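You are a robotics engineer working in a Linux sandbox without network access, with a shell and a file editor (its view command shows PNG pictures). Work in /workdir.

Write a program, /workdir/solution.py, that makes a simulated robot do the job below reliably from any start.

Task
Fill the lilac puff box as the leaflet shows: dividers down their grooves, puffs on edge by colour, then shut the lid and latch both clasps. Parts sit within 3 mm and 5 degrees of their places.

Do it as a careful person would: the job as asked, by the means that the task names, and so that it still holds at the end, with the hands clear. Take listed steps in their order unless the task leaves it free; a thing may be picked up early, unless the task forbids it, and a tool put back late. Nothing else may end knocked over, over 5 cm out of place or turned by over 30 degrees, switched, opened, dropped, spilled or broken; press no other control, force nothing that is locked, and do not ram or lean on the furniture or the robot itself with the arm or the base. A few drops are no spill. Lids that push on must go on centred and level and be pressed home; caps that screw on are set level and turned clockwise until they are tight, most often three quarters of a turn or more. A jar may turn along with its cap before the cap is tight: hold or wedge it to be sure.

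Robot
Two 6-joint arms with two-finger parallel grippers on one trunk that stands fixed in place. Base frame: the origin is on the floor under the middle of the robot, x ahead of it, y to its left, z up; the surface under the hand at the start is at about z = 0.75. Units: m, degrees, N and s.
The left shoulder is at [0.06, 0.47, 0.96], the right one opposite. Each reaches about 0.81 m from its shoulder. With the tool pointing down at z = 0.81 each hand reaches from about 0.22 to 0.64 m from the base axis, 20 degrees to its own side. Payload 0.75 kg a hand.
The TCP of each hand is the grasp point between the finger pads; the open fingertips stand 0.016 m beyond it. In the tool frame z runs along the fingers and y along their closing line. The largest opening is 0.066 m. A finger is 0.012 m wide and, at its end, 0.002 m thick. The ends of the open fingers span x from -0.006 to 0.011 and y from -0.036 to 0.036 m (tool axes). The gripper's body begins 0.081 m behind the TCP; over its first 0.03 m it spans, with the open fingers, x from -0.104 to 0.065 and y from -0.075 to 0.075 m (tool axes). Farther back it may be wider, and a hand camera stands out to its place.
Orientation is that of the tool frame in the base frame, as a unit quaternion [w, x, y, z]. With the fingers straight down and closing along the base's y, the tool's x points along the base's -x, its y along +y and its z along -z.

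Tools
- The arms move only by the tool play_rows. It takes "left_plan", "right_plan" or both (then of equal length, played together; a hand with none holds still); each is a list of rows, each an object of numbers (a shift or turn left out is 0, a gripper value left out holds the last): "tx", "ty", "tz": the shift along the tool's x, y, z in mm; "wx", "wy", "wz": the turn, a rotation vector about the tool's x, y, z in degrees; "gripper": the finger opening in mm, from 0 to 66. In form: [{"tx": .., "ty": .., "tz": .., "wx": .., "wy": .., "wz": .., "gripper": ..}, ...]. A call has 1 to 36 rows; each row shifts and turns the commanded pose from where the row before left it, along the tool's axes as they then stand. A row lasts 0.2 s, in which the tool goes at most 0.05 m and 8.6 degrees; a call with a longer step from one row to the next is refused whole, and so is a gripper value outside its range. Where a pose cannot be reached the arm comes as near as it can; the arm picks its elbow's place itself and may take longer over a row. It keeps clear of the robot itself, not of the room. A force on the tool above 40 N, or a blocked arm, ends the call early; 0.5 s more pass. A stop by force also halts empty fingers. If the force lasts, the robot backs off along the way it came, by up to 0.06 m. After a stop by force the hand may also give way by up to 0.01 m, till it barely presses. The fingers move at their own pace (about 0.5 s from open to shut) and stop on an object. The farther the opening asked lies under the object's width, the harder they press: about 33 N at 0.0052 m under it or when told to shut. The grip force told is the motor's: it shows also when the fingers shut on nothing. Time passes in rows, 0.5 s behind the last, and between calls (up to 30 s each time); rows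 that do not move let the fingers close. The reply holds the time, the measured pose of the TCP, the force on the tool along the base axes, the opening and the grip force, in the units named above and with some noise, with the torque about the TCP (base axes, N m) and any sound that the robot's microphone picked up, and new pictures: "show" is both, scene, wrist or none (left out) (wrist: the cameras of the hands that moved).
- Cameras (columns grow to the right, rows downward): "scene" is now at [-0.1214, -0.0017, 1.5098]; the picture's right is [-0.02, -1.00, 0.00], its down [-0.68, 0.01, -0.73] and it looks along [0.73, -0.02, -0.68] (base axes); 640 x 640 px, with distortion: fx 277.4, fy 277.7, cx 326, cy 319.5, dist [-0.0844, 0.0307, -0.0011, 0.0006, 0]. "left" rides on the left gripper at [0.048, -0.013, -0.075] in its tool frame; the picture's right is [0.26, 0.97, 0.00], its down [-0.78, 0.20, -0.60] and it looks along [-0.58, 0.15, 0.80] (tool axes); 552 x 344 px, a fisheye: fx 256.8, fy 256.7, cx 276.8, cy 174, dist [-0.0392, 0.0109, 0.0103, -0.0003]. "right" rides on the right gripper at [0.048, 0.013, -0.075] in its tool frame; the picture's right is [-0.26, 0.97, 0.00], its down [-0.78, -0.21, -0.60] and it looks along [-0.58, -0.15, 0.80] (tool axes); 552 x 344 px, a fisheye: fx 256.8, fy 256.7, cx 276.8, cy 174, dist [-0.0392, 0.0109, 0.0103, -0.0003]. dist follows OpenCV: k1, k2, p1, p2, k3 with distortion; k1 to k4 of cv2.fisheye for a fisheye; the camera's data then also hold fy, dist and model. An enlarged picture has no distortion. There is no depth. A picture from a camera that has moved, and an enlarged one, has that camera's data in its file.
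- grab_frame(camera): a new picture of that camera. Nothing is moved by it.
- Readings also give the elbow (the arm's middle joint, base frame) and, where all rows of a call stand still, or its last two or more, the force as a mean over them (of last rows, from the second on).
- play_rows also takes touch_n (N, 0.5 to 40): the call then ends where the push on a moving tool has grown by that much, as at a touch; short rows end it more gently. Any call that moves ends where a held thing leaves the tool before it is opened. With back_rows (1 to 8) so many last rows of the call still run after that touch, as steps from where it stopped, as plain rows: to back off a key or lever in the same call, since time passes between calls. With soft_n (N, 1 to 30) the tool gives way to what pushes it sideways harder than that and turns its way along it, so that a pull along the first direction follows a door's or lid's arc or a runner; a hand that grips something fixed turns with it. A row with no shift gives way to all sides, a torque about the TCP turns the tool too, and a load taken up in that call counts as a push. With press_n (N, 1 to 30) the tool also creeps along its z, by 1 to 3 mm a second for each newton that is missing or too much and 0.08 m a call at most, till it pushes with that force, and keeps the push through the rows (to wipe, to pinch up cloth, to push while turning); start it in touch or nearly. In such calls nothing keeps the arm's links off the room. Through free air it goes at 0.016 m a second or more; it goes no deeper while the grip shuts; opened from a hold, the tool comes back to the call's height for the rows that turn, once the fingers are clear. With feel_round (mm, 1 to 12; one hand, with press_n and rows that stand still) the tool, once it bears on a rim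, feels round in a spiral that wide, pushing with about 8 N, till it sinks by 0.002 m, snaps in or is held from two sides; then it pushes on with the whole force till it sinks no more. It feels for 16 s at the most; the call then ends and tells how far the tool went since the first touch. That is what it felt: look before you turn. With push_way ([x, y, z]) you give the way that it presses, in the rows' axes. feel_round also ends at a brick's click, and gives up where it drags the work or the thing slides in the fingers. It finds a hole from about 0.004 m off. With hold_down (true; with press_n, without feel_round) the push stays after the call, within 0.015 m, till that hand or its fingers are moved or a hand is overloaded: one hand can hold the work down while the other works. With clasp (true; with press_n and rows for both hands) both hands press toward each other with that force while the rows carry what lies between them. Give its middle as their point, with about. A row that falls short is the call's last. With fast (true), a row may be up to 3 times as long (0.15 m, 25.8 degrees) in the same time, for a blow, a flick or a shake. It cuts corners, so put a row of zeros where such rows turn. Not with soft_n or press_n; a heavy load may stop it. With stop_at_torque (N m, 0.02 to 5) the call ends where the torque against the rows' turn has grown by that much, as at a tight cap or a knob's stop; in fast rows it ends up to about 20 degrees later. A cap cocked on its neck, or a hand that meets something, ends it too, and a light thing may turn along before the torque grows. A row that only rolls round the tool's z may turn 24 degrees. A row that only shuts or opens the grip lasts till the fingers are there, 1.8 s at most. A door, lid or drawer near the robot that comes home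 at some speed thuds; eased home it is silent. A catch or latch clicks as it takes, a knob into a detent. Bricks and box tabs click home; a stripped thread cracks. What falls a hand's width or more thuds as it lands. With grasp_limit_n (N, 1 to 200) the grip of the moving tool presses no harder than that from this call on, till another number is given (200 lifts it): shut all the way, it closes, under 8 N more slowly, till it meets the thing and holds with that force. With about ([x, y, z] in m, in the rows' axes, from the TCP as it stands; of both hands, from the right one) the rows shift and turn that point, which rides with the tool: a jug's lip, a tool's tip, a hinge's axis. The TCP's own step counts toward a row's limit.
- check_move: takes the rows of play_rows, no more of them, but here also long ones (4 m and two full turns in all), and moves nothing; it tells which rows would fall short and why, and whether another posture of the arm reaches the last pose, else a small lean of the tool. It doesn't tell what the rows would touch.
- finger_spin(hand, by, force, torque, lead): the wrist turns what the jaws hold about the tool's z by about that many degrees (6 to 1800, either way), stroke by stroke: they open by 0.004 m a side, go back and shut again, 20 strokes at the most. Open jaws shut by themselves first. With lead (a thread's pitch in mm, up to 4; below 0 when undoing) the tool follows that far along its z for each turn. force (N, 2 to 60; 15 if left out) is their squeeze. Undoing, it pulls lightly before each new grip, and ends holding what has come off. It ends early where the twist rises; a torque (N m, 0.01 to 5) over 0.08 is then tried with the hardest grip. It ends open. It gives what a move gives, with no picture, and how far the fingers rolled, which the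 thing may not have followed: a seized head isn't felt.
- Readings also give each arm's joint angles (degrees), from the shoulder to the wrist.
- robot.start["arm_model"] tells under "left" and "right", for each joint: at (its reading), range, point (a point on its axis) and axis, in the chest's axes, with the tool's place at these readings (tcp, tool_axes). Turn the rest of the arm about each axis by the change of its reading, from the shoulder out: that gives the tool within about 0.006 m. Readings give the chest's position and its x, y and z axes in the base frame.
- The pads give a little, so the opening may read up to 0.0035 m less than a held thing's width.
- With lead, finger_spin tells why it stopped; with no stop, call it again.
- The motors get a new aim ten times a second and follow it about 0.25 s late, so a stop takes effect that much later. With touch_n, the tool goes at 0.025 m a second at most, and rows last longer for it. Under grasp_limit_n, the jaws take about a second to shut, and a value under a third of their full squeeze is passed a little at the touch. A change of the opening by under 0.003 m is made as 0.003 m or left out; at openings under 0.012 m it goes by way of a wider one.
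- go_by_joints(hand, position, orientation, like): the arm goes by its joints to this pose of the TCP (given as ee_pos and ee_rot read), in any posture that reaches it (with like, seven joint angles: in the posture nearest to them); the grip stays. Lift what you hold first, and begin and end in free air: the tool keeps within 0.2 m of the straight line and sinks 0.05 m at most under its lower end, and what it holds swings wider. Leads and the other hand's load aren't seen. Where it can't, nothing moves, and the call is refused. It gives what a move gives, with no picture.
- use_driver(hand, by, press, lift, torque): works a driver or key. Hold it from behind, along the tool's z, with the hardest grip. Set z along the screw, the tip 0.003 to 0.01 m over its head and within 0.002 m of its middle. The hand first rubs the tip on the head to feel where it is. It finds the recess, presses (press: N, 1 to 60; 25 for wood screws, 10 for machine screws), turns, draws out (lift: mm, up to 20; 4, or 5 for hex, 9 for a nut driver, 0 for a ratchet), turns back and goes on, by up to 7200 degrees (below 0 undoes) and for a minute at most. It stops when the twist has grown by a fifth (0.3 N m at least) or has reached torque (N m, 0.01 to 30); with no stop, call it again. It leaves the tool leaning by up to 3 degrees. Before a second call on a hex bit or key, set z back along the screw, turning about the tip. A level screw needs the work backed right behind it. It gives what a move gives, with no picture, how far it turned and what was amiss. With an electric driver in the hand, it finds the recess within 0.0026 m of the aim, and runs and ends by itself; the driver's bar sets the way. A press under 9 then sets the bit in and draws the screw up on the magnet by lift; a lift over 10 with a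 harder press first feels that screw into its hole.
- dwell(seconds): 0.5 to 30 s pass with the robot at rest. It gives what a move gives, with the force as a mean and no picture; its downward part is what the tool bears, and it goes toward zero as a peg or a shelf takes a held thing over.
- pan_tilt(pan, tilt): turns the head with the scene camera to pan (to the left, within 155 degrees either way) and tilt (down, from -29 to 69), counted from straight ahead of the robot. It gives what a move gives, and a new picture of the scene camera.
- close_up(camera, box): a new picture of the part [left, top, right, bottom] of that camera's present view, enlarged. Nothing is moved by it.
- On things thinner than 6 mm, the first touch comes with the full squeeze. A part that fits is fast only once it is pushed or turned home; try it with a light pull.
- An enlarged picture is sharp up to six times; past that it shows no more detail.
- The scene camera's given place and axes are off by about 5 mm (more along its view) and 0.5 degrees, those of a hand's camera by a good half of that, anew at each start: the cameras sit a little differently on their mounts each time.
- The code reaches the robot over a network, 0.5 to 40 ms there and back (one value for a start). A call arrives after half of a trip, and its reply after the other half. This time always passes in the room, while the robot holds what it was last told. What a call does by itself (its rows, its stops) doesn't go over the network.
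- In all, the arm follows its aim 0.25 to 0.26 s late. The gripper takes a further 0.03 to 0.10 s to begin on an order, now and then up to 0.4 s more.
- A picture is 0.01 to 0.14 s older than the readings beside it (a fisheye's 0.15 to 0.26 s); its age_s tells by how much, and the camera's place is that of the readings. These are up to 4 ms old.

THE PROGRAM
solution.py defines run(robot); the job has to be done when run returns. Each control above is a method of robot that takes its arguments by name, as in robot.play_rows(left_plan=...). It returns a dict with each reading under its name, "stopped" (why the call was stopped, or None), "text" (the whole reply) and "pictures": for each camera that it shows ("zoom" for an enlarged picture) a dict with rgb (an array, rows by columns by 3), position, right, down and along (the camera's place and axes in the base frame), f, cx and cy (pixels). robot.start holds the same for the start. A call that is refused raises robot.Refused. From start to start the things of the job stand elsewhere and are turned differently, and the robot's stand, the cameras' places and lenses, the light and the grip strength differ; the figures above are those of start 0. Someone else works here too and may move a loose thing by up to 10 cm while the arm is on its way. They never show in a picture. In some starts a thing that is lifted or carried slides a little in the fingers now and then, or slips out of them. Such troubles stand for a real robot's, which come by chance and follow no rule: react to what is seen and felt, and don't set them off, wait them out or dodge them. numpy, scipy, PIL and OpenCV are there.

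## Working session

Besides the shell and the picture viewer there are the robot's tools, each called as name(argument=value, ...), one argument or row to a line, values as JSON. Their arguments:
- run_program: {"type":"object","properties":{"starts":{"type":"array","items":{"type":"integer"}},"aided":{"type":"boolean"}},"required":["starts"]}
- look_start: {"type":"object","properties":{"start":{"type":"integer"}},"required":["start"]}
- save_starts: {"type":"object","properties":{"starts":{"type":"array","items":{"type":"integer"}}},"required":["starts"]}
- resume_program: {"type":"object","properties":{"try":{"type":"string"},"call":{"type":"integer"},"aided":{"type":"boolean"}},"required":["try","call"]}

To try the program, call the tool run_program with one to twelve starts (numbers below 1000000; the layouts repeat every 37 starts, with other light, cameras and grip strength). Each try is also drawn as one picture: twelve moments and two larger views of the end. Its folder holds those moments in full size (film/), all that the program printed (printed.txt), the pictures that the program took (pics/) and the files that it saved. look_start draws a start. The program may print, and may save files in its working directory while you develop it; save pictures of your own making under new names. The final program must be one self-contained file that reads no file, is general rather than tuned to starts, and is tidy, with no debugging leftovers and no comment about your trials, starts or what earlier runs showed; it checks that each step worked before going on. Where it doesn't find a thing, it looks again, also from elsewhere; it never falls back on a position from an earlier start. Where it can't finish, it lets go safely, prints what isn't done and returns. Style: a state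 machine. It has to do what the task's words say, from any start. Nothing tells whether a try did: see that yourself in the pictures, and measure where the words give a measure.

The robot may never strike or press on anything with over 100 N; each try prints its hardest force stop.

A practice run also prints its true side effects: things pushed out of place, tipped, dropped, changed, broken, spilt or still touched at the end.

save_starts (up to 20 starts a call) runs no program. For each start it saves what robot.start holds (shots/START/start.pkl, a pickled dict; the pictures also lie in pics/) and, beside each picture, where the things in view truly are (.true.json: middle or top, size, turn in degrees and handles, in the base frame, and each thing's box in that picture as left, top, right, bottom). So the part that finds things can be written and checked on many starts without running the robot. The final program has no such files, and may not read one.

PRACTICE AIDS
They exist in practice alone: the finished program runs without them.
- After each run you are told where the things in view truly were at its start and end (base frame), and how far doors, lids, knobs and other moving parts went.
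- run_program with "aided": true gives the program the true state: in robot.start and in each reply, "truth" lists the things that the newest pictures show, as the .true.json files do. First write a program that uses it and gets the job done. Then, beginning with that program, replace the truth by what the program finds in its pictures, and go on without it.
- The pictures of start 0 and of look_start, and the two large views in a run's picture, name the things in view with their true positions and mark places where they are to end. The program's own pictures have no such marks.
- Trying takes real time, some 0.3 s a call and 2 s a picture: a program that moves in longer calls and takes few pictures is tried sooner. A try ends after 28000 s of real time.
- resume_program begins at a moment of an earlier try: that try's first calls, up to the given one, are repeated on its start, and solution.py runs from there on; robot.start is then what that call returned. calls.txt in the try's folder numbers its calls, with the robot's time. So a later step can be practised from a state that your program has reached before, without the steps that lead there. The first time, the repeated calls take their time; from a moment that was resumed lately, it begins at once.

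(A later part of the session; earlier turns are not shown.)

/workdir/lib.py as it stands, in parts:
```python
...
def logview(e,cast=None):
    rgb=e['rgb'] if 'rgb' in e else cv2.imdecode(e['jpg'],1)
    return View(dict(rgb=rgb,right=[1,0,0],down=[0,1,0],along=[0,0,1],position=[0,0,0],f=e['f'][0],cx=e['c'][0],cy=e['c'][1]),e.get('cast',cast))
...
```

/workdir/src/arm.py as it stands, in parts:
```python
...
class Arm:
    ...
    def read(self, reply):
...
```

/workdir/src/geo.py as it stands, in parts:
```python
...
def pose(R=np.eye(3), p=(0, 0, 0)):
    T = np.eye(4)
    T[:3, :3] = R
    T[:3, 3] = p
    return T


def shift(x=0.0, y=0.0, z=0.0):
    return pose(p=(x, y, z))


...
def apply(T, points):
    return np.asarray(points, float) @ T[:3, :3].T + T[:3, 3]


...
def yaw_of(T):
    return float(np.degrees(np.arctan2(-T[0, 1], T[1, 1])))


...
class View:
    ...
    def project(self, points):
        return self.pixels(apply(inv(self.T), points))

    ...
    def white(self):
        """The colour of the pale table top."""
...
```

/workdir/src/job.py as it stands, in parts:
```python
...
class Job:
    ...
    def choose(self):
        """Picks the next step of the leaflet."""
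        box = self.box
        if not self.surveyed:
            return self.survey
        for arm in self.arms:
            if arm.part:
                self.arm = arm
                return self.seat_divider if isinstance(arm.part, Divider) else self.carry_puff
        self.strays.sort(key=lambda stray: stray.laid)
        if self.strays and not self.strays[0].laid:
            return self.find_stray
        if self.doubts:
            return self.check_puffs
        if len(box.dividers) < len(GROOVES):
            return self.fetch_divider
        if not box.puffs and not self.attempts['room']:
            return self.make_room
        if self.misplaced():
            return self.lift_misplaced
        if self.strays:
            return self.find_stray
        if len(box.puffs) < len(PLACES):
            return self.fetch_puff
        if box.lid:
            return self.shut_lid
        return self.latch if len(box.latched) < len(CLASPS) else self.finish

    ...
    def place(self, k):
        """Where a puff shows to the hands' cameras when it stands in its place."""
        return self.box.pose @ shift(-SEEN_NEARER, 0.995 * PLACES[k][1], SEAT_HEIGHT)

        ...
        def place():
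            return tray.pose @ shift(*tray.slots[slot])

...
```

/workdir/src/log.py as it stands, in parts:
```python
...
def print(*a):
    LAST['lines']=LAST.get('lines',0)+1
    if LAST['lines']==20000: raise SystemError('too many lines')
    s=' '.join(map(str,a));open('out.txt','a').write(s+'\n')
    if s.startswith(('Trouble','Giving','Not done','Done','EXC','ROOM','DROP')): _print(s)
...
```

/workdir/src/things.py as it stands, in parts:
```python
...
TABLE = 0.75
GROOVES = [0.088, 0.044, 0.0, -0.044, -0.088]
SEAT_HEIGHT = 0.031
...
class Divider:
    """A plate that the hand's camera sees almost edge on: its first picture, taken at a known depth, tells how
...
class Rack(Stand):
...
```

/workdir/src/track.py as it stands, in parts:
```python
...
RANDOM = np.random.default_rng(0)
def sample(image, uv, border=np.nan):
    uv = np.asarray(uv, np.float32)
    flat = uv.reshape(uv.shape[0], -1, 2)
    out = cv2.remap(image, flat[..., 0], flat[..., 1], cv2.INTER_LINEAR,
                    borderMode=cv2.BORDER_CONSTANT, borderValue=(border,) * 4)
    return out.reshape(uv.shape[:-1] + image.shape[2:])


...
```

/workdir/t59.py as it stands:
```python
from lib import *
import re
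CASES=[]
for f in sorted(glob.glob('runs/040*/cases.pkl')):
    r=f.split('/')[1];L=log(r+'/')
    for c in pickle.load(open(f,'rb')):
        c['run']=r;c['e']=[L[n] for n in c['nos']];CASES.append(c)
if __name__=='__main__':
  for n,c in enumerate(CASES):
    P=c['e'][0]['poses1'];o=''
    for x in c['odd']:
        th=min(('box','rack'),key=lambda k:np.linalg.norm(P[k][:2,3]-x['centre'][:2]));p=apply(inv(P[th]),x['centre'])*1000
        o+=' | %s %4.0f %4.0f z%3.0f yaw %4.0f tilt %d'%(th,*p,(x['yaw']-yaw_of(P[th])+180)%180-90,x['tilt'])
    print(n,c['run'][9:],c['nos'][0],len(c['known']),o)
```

run_program(
  starts=[19,4],
  aided=true,
)

```text
start 19: the program ran to its end; ended at 175 s after 85 calls; force stops 0; side effects: none; picture: runs/048_start19/film.png
truly, at the start (base frame, m): lilac puff box middle [0.369, 0.115, 0.779], turned -96.0 degrees; divider middle [0.436, 0.503, 0.785], turned -82.0 degrees; divider middle [0.442, 0.465, 0.785], turned -82.0 degrees; divider middle [0.447, 0.427, 0.785], turned -82.0 degrees; divider middle [0.453, 0.39, 0.785], turned -82.0 degrees; divider middle [0.458, 0.352, 0.785], turned -82.0 degrees; brown cushion puff middle [0.426, -0.136, 0.785], turned -15.0 degrees; brown cushion puff middle [0.461, -0.308, 0.785], turned -15.0 degrees; purple cushion puff middle [0.321, -0.215, 0.785], turned -15.0 degrees; purple cushion puff middle [0.489, -0.208, 0.785], turned -15.0 degrees; pink cushion puff middle [0.384, -0.287, 0.785], turned -15.0 degrees; pink cushion puff middle [0.349, -0.115, 0.785], turned -15.0 degrees; yellow cushion puff middle [0.412, -0.186, 0.785], turned -15.0 degrees; yellow cushion puff middle [0.475, -0.258, 0.785], turned -15.0 degrees; green cushion puff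 middle [0.335, -0.165, 0.785], turned -15.0 degrees; green cushion puff middle [0.398, -0.236, 0.785], turned -15.0 degrees
truly, at the end (base frame, m): lilac puff box middle [0.369, 0.115, 0.779], turned -96.0 degrees; divider middle [0.436, 0.503, 0.785], turned -82.0 degrees; divider middle [0.442, 0.465, 0.785], turned -82.0 degrees; divider middle [0.447, 0.428, 0.785], turned -82.0 degrees; divider middle [0.453, 0.39, 0.785], turned -82.0 degrees; divider middle [0.293, 0.42, 0.751], turned 55.0 degrees; brown cushion puff middle [0.426, -0.136, 0.785], turned -15.0 degrees; brown cushion puff middle [0.461, -0.308, 0.785], turned -15.0 degrees; purple cushion puff middle [0.321, -0.215, 0.785], turned -15.0 degrees; purple cushion puff middle [0.489, -0.208, 0.785], turned -15.0 degrees; pink cushion puff middle [0.384, -0.287, 0.785], turned -15.0 degrees; pink cushion puff middle [0.349, -0.115, 0.785], turned -15.0 degrees; yellow cushion puff middle [0.412, -0.186, 0.785], turned -15.0 degrees; yellow cushion puff middle [0.475, -0.258, 0.785], turned -15.0 degrees; green cushion puff middle [0.335, -0.165, 0.785], turned -15.0 degrees; green cushion puff middle [0.398, -0.236, 0.785], turned -15.0 degrees
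Done lies [0.29, 0.417, 0.751] 78.0 90 [0.002, 0.093, 0.054]
Done at [-0.5  0.4 -0.4] [0.  0.2 0.3] [-2.14  1.34 18.28]
Done widths 0.0549 0.0547 0.0547 6.5
Done lies [0.291, 0.42, 0.751] 64.0 90 [0.002, 0.093, 0.054]
Done at [26.5  0.6  2. ] [ 0.1 -0.3  0.1] [-6.35  3.6  26.6 ]
Done widths 0.057 0.0269 0.0 0.1
Done lies [0.293, 0.417, 0.751] 67.0 90 [0.002, 0.093, 0.054]
Done at [25.8  0.3 -0.1] [-0.1 -0.1 -0.3] [-4.61  1.43  7.82]
Done widths 0.0531 0.0531 0.0531 14.6

start 4: the program ran to its end; ended at 180 s after 90 calls; force stops 0; side effects: none; picture: runs/048_start4/film.png
truly, at the start (base frame, m): lilac puff box middle [0.348, 0.102, 0.779], turned -99.0 degrees; divider middle [0.296, 0.505, 0.785], turned -59.0 degrees; divider middle [0.315, 0.473, 0.785], turned -59.0 degrees; divider middle [0.335, 0.44, 0.785], turned -59.0 degrees; divider middle [0.355, 0.408, 0.785], turned -59.0 degrees; divider middle [0.374, 0.375, 0.785], turned -59.0 degrees; brown cushion puff middle [0.346, -0.131, 0.785], turned 21.0 degrees; brown cushion puff middle [0.477, -0.247, 0.785], turned 21.0 degrees; purple cushion puff middle [0.309, -0.257, 0.785], turned 21.0 degrees; purple cushion puff middle [0.439, -0.151, 0.785], turned 21.0 degrees; pink cushion puff middle [0.403, -0.277, 0.785], turned 21.0 degrees; pink cushion puff middle [0.271, -0.16, 0.785], turned 21.0 degrees; yellow cushion puff middle [0.365, -0.18, 0.785], turned 21.0 degrees; yellow cushion puff middle [0.458, -0.199, 0.785], turned 21.0 degrees; green cushion puff middle [0.29, -0.209, 0.785], turned 21.0 degrees; green cushion puff middle [0.384, -0.228, 0.785], turned 21.0 degrees
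truly, at the end (base frame, m): lilac puff box middle [0.348, 0.102, 0.779], turned -99.0 degrees; divider middle [0.295, 0.505, 0.785], turned -59.0 degrees; divider middle [0.315, 0.473, 0.785], turned -59.0 degrees; divider middle [0.335, 0.44, 0.785], turned -59.0 degrees; divider middle [0.354, 0.408, 0.785], turned -59.0 degrees; divider middle [0.347, 0.641, 0.751], turned 76.0 degrees; brown cushion puff middle [0.346, -0.131, 0.785], turned 21.0 degrees; brown cushion puff middle [0.477, -0.247, 0.785], turned 21.0 degrees; purple cushion puff middle [0.309, -0.257, 0.785], turned 21.0 degrees; purple cushion puff middle [0.439, -0.151, 0.785], turned 21.0 degrees; pink cushion puff middle [0.403, -0.277, 0.785], turned 21.0 degrees; pink cushion puff middle [0.271, -0.16, 0.785], turned 21.0 degrees; yellow cushion puff middle [0.365, -0.18, 0.785], turned 21.0 degrees; yellow cushion puff middle [0.458, -0.199, 0.785], turned 21.0 degrees; green cushion puff middle [0.29, -0.209, 0.785], turned 21.0 degrees; green cushion puff middle [0.384, -0.228, 0.785], turned 21.0 degrees
Done lies [0.341, 0.622, 0.751] 77.0 90 [0.002, 0.093, 0.054]
Done at [ 1.5  1.  -1.1] [ 0.3 -0.4  0. ] [-2.57 -1.25  4.69]
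Done widths 0.0 0.0 0.0 7.2
Done lies [0.343, 0.628, 0.751] 76.0 90 [0.002, 0.093, 0.054]
Done at [26.3  0.6 -1.2] [ 0.2 -0.3 -0. ] [-3.96 -2.16  3.52]
Done widths 0.0005 0.0002 0.0002 0.0
Done lies [0.348, 0.639, 0.751] 76.0 90 [0.002, 0.093, 0.054]
Done at [24.9  0.4 -0.8] [ 0.3  0.1 -0.2] [0.2  0.94 2.66]
Done widths 0.0 0.0 0.0 19.9
```

```bash
cd /workdir && cat > t60.py <<'E'
from t59 import *
import time
HALF=Divider.half
CORNERS=np.array([(-1,0,-1),(1,0,-1),(1,0,1),(-1,0,1)])*HALF
def grain(v):
    ch=np.dstack([v.shade,1.5*v.tint]);gy,gx=np.gradient(cv2.GaussianBlur(ch,(0,0),0.8),axis=(0,1))
    g=np.nan_to_num(np.dstack([(gx*gx-gy*gy).sum(2),2*(gx*gy).sum(2)]))
    g=g/(np.linalg.norm(g,axis=2,keepdims=True)+FAINT**2)
    return g.astype(np.float32)
FAINT=0.015
def maps(v,known,sig):
    if not hasattr(v,'g'):
        v.g=grain(v)
        for P in known: cv2.polylines(v.g,[np.rint(v.project(apply(P,CORNERS))).astype(np.int32)],True,(0,0),7)
        v.plain=np.nan_to_num(np.exp(-np.sum((v.tint/0.12)**2,2)),nan=0.4).astype(np.float32)
    g=cv2.GaussianBlur(v.g,(0,0),sig)*max(1,sig/1.5);g/=np.maximum(np.linalg.norm(g,axis=2,keepdims=True),1)
    return np.dstack([g,cv2.GaussianBlur(v.plain,(0,0),sig)])
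S=np.array([0.1,0.3,0.5,0.7,0.9],np.float32)
W=np.array([(a*b,(1-a)*b,(1-a)*(1-b),a*(1-b)) for a in(0.15,0.5,0.85) for b in(0.25,0.75)],np.float32)
def score(views,M,R,p,parts=False):
    pts=(CORNERS@R.transpose(0,2,1)+p[:,None]);E=0;I=0
    for v,m in zip(views,M):
        c=v.project(pts).astype(np.float32);d=np.roll(c,-1,1)-c
        e=sample(m,c[:,:,None]+S[:,None]*d[:,:,None],0.0).mean(2);L=np.sum(d*d,2)+1e-6
        E=E+(e[...,0]*(d[...,1]**2-d[...,0]**2)-2*e[...,1]*d[...,0]*d[...,1])/L
        I=I+sample(m,W@c,0.4)[...,2].mean(1)
    E=E/len(views);I=I/len(views)
    if parts: return E,I
    return E.mean(1)*(0.3+0.7*I)
def draw_(place,n):
    kind=RANDOM.random((3,n))
    lean=np.where(kind[0]<0.4,90+8*RANDOM.normal(size=n),np.where(kind[0]<0.7,4*RANDOM.normal(size=n),RANDOM.uniform(-90,90,n)))
    pitch=np.where(kind[1]<0.6,4*RANDOM.normal(size=n),RANDOM.uniform(-90,90,n))
    yaw=np.where(kind[2]<np.abs(lean)/110+0.1,RANDOM.uniform(-180,180,n),yaw_of(place)+12*RANDOM.normal(size=n))
    R=Rot.from_euler('ZXY',np.column_stack([yaw,lean,pitch]),degrees=True).as_matrix()
    z=TABLE+np.abs(R[:,2])@HALF+RANDOM.choice([0.0,0.004,0.008,0.02,0.05],n)
    return R,np.column_stack([place[:2,3]+RANDOM.normal(size=(n,2))*RANDOM.choice([0.02,0.06],(n,1)),z])
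def seek(views,place,known,avoid=(),rounds=20):
    def sc(M,R,p):
        s=score(views,M,R,p)
        for a in avoid: s=s*(np.linalg.norm(p-a,axis=1)>0.02)
        return s
    M=[maps(v,known,5) for v in views];A=[]
    for _ in range(rounds):
        R,p=draw_(place,30000);k=np.argsort(-sc(M,R,p))[:50];A.append((R[k],p[k]))
    R,p=(np.concatenate(a) for a in zip(*A))
    for sig,keep,reps in((5,1000,2),(3,300,3),(2,100,3),(1,30,4)):
        M=[maps(v,known,sig) for v in views];k=np.argsort(-sc(M,R,p))[:keep];R,p=R[k],p[k];n=30000//keep
        for _ in range(reps):
            st=RANDOM.normal(size=(keep,n,6))*RANDOM.random((keep,n,1))*sig;st[:,0]=0;st=st.reshape(-1,6)
            R=Rot.from_rotvec(st[:,3:]*0.03).as_matrix()@np.repeat(R,n,0);p=np.repeat(p,n,0)+0.001*st[:,:3]
            s=sc(M,R,p).reshape(keep,n);k=s.argmax(1)+n*np.arange(keep);R,p=R[k],p[k]
    s=sc(M,R,p);k=s.argmax();far=np.linalg.norm(p-p[k],axis=1)>0.012
    return pose(R[k],p[k]),s[k],(s[far].max() if far.any() else 0),score(views,M,R[k:k+1],p[k:k+1],True)
def case(c):
    views=[]
    for e in c['e']:
        v=logview(e);v.T=e['tool1']@e['mount'];views.append(v)
    e=c['e'][1];P=e['poses1']
    known=[P['box']@shift(0,GROOVES[k],SEAT_HEIGHT) for k in e['dividers']]+[P['rack']@shift(*Rack.slots[k]) for k in e['full']]
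    return views,known
def show(views,T,name):
    o=[]
    for v in views:
        im=np.clip(v.rgb[:,:,::-1]*(190/v.white.max()),0,255).astype(np.uint8).copy();uv=v.project(apply(T,CORNERS))
        cv2.polylines(im,[np.rint(uv*16).astype(np.int32)],True,(0,0,255),1,cv2.LINE_AA,4);o.append(im)
    cv2.imwrite(name,np.hstack(o))
if __name__=='__main__':
  for n in map(int,sys.argv[1:]):
    c=CASES[n];views,known=case(c);t=time.time()
    T,s,s2,(E,I)=seek(views,c['place'],known,[x['centre'] for x in c['known']])
    err=min(np.linalg.norm(T[:3,3]-x['centre']) for x in c['odd'])*1000;show(views,T,'v/k%02d.jpg'%n)
    print(n,'err %.0f'%err,'BAD' if err>9 else '','s %.2f 2nd %.2f'%(s,s2),E[0],I,'ny %.2f'%abs(T[2,1]),'%.0fs'%(time.time()-t),flush=True)
E
(python t60.py $(seq 0 20) > v/a.txt 2>&1 & python t60.py $(seq 21 41) > v/b.txt 2>&1; wait); cat v/a.txt v/b.txt
```

```text
0 err 150 BAD s 0.68 2nd 0.66 [0.79 0.79 0.7  0.78] [0.84] ny 0.11 3s
1 err 172 BAD s 0.75 2nd 0.69 [0.87 0.87 0.83 0.88] [0.82] ny 0.25 3s
2 err 58 BAD s 0.82 2nd 0.82 [0.85 0.89 0.88 0.86] [0.92] ny 0.28 3s
3 err 105 BAD s 0.83 2nd 0.82 [0.92 0.87 0.86 0.86] [0.92] ny 0.20 3s
4 err 190 BAD s 0.85 2nd 0.85 [0.88 0.88 0.86 0.88] [0.96] ny 0.43 4s
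5 err 87 BAD s 0.89 2nd 0.88 [0.93 0.94 0.92 0.93] [0.94] ny 0.02 3s
6 err 7  s 0.62 2nd 0.00 [0.44 0.78 0.74 0.63] [0.93] ny 1.00 3s
7 err 24 BAD s 0.56 2nd 0.54 [0.66 0.27 0.51 0.92] [0.93] ny 0.78 3s
8 err 10 BAD s 0.63 2nd 0.00 [0.85 0.33 0.73 0.68] [0.95] ny 0.01 3s
9 err 50 BAD s 0.77 2nd 0.76 [0.79 0.93 0.72 0.9 ] [0.89] ny 0.04 4s
10 err 100 BAD s 0.69 2nd 0.68 [0.74 0.76 0.82 0.73] [0.86] ny 0.28 4s
11 err 10 BAD s 0.78 2nd 0.00 [0.81 0.75 0.88 0.75] [0.97] ny 0.97 3s
12 err 6  s 0.71 2nd 0.00 [0.75 0.59 0.8  0.83] [0.94] ny 0.99 4s
13 err 91 BAD s 0.79 2nd 0.76 [0.8  0.81 0.79 0.8 ] [0.98] ny 0.39 4s
14 err 72 BAD s 0.84 2nd 0.84 [0.91 0.87 0.89 0.9 ] [0.92] ny 0.28 3s
15 err 2  s 0.73 2nd 0.00 [0.9  0.57 0.93 0.57] [0.97] ny 0.92 3s
16 err 184 BAD s 0.83 2nd 0.79 [0.88 0.84 0.86 0.91] [0.93] ny 0.59 3s
17 err 135 BAD s 0.78 2nd 0.77 [0.83 0.85 0.79 0.75] [0.96] ny 0.47 3s
18 err 3  s 0.87 2nd 0.00 [0.88 0.9  0.94 0.89] [0.95] ny 1.00 3s
19 err 62 BAD s 0.79 2nd 0.79 [0.84 0.88 0.88 0.87] [0.88] ny 0.32 3s
20 err 108 BAD s 0.73 2nd 0.72 [0.81 0.88 0.81 0.9 ] [0.79] ny 0.18 3s
21 err 67 BAD s 0.75 2nd 0.72 [0.86 0.84 0.87 0.78] [0.84] ny 0.29 3s
22 err 5  s 0.74 2nd 0.00 [0.82 0.75 0.85 0.67] [0.95] ny 0.00 3s
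23 err 7  s 0.89 2nd 0.00 [0.92 0.89 0.95 0.86] [0.98] ny 1.00 3s
24 err 7  s 0.87 2nd 0.00 [0.84 0.88 0.91 0.94] [0.96] ny 1.00 3s
25 err 79 BAD s 0.73 2nd 0.72 [0.83 0.85 0.77 0.75] [0.87] ny 0.26 3s
26 err 118 BAD s 0.63 2nd 0.62 [0.61 0.26 0.85 0.84] [0.97] ny 0.81 3s
27 err 88 BAD s 0.85 2nd 0.83 [0.94 0.92 0.92 0.93] [0.88] ny 0.09 4s
28 err 75 BAD s 0.87 2nd 0.86 [0.89 0.88 0.89 0.9 ] [0.97] ny 0.27 4s
29 err 95 BAD s 0.81 2nd 0.79 [0.86 0.86 0.84 0.83] [0.94] ny 0.28 3s
30 err 77 BAD s 0.81 2nd 0.79 [0.86 0.86 0.85 0.83] [0.93] ny 0.28 4s
31 err 159 BAD s 0.89 2nd 0.88 [0.92 0.89 0.92 0.86] [0.98] ny 0.53 3s
32 err 98 BAD s 0.80 2nd 0.78 [0.75 0.88 0.79 0.9 ] [0.95] ny 0.30 4s
33 err 189 BAD s 0.78 2nd 0.78 [0.86 0.8  0.84 0.82] [0.91] ny 0.53 4s
34 err 107 BAD s 0.80 2nd 0.78 [0.84 0.82 0.86 0.82] [0.93] ny 0.52 4s
35 err 98 BAD s 0.86 2nd 0.85 [0.92 0.92 0.89 0.9 ] [0.92] ny 0.28 4s
36 err 88 BAD s 0.78 2nd 0.73 [0.82 0.78 0.8  0.82] [0.95] ny 0.46 4s
37 err 109 BAD s 0.68 2nd 0.66 [0.77 0.71 0.59 0.73] [0.96] ny 0.36 4s
38 err 75 BAD s 0.55 2nd 0.55 [0.44 0.79 0.49 0.71] [0.87] ny 0.66 3s
39 err 96 BAD s 0.71 2nd 0.71 [0.81 0.82 0.82 0.83] [0.81] ny 0.27 3s
40 err 4  s 0.88 2nd 0.00 [0.93 0.9  0.92 0.79] [0.99] ny 0.83 3s
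41 err 2  s 0.72 2nd 0.47 [0.82 0.74 0.88 0.51] [0.98] ny 0.98 3s
```

```bash
cd /workdir && python - <<'E'
s=open('t60.py').read()
s=s.replace("        E=E+(e[...,0]*(d[...,1]**2-d[...,0]**2)-2*e[...,1]*d[...,0]*d[...,1])/L\n",
"""        a,b=c[:,2]-c[:,0],c[:,3]-c[:,1];wd=np.abs(a[:,0]*b[:,1]-a[:,1]*b[:,0])/2/np.sqrt(L.max(1))
        E=E+(e[...,0]*(d[...,1]**2-d[...,0]**2)-2*e[...,1]*d[...,0]*d[...,1])/L*np.clip(wd/WD,0.4,1)[:,None]
""").replace("FAINT=0.015","FAINT=0.015;WD=14").replace("err>9","err>14")
open('t60.py','w').write(s)
E
cat > r60.sh <<'E'
(python $1 $(seq 0 20) > v/a.txt 2>&1 & python $1 $(seq 21 41) > v/b.txt 2>&1; wait); cat v/a.txt v/b.txt | grep -v "err [0-9]*  s"; echo ok: $(cat v/a.txt v/b.txt | grep  "err [0-9]*  s" | awk '{printf "%s:%s ",$1,$5}')
E
bash r60.sh t60.py
```

```text
0 err 56 BAD s 0.59 2nd 0.59 [0.12 0.83 0.79 0.69] [0.97] ny 1.00 4s
2 err 70 BAD s 0.56 2nd 0.55 [0.88 0.82 0.34 0.38] [0.9] ny 0.16 4s
3 err 105 BAD s 0.56 2nd 0.54 [0.87 0.39 0.34 0.85] [0.87] ny 0.08 3s
4 err 174 BAD s 0.65 2nd 0.64 [0.74 0.72 0.46 0.79] [0.94] ny 0.26 4s
5 err 65 BAD s 0.59 2nd 0.52 [0.94 0.37 0.28 0.88] [0.94] ny 0.08 3s
7 err 24 BAD s 0.56 2nd 0.53 [0.66 0.92 0.51 0.26] [0.93] ny 0.78 3s
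8 err 35 BAD s 0.62 2nd 0.61 [0.48 0.82 0.59 0.67] [0.96] ny 0.75 3s
10 err 144 BAD s 0.51 2nd 0.49 [0.52 0.5  0.6  0.55] [0.92] ny 0.64 4s
13 err 110 BAD s 0.58 2nd 0.56 [0.5  0.82 0.59 0.65] [0.88] ny 0.55 4s
14 err 149 BAD s 0.54 2nd 0.54 [0.53 0.68 0.34 0.62] [0.98] ny 0.36 3s
16 err 184 BAD s 0.58 2nd 0.55 [0.7  0.62 0.49 0.59] [0.94] ny 0.47 3s
19 err 107 BAD s 0.57 2nd 0.53 [0.64 0.7  0.5  0.57] [0.92] ny 0.24 3s
21 err 60 BAD s 0.51 2nd 0.50 [0.88 0.89 0.3  0.31] [0.79] ny 0.15 4s
25 err 73 BAD s 0.53 2nd 0.51 [0.91 0.7  0.23 0.44] [0.9] ny 0.18 3s
26 err 118 BAD s 0.63 2nd 0.62 [0.59 0.84 0.87 0.27] [0.96] ny 0.82 3s
27 err 131 BAD s 0.60 2nd 0.54 [0.58 0.82 0.49 0.71] [0.9] ny 0.20 4s
28 err 167 BAD s 0.62 2nd 0.59 [0.77 0.71 0.5  0.54] [0.97] ny 0.29 3s
29 err 68 BAD s 0.57 2nd 0.54 [0.9  0.48 0.25 0.86] [0.89] ny 0.16 3s
30 err 71 BAD s 0.54 2nd 0.54 [0.85 0.33 0.29 0.86] [0.9] ny 0.16 4s
31 err 151 BAD s 0.60 2nd 0.59 [0.65 0.57 0.72 0.53] [0.95] ny 0.65 4s
32 err 84 BAD s 0.58 2nd 0.56 [0.6  0.71 0.63 0.49] [0.94] ny 0.16 3s
35 err 109 BAD s 0.60 2nd 0.60 [0.44 0.93 0.34 0.77] [0.96] ny 0.11 3s
37 err 103 BAD s 0.51 2nd 0.49 [0.58 0.52 0.55 0.53] [0.9] ny 0.53 4s
38 err 101 BAD s 0.53 2nd 0.00 [0.2  0.92 0.43 0.72] [0.91] ny 1.00 3s
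39 err 102 BAD s 0.48 2nd 0.47 [0.9  0.34 0.17 0.74] [0.85] ny 0.16 3s
ok: 1:0.65 6:0.62 9:0.63 11:0.78 12:0.71 15:0.73 17:0.77 18:0.87 20:0.57 22:0.74 23:0.89 24:0.87 33:0.73 34:0.61 36:0.69 40:0.88 41:0.73
```

```bash
cd /workdir && wc -l src/*.py && cat build.sh
```

```text
   330 src/arm.py
    63 src/dbg.py
    49 src/dev_arm.py
   274 src/geo.py
   894 src/job.py
    15 src/kin_test.py
   147 src/log.py
    15 src/p1.py
     7 src/p10.py
    22 src/p11.py
    13 src/p2.py
    16 src/p3.py
    23 src/p4.py
    31 src/p5.py
    19 src/p6.py
    55 src/p7.py
    32 src/p8.py
    52 src/p9.py
     2 src/r1.py
     2 src/s15.py
     2 src/s18.py
   459 src/things.py
   193 src/track.py
    42 src/x1.py
    26 src/x2.py
    58 src/x3.py
    66 src/x4.py
    77 src/x5.py
    22 src/x6.py
    41 src/x7.py
    52 src/x8.py
    15 src/y0.py
  3114 total
#!/bin/bash
cd /workdir; cat src/geo.py src/track.py src/things.py src/arm.py $(for f in "$@"; do echo src/$f.py; done) > solution.py; python -m py_compile solution.py
```

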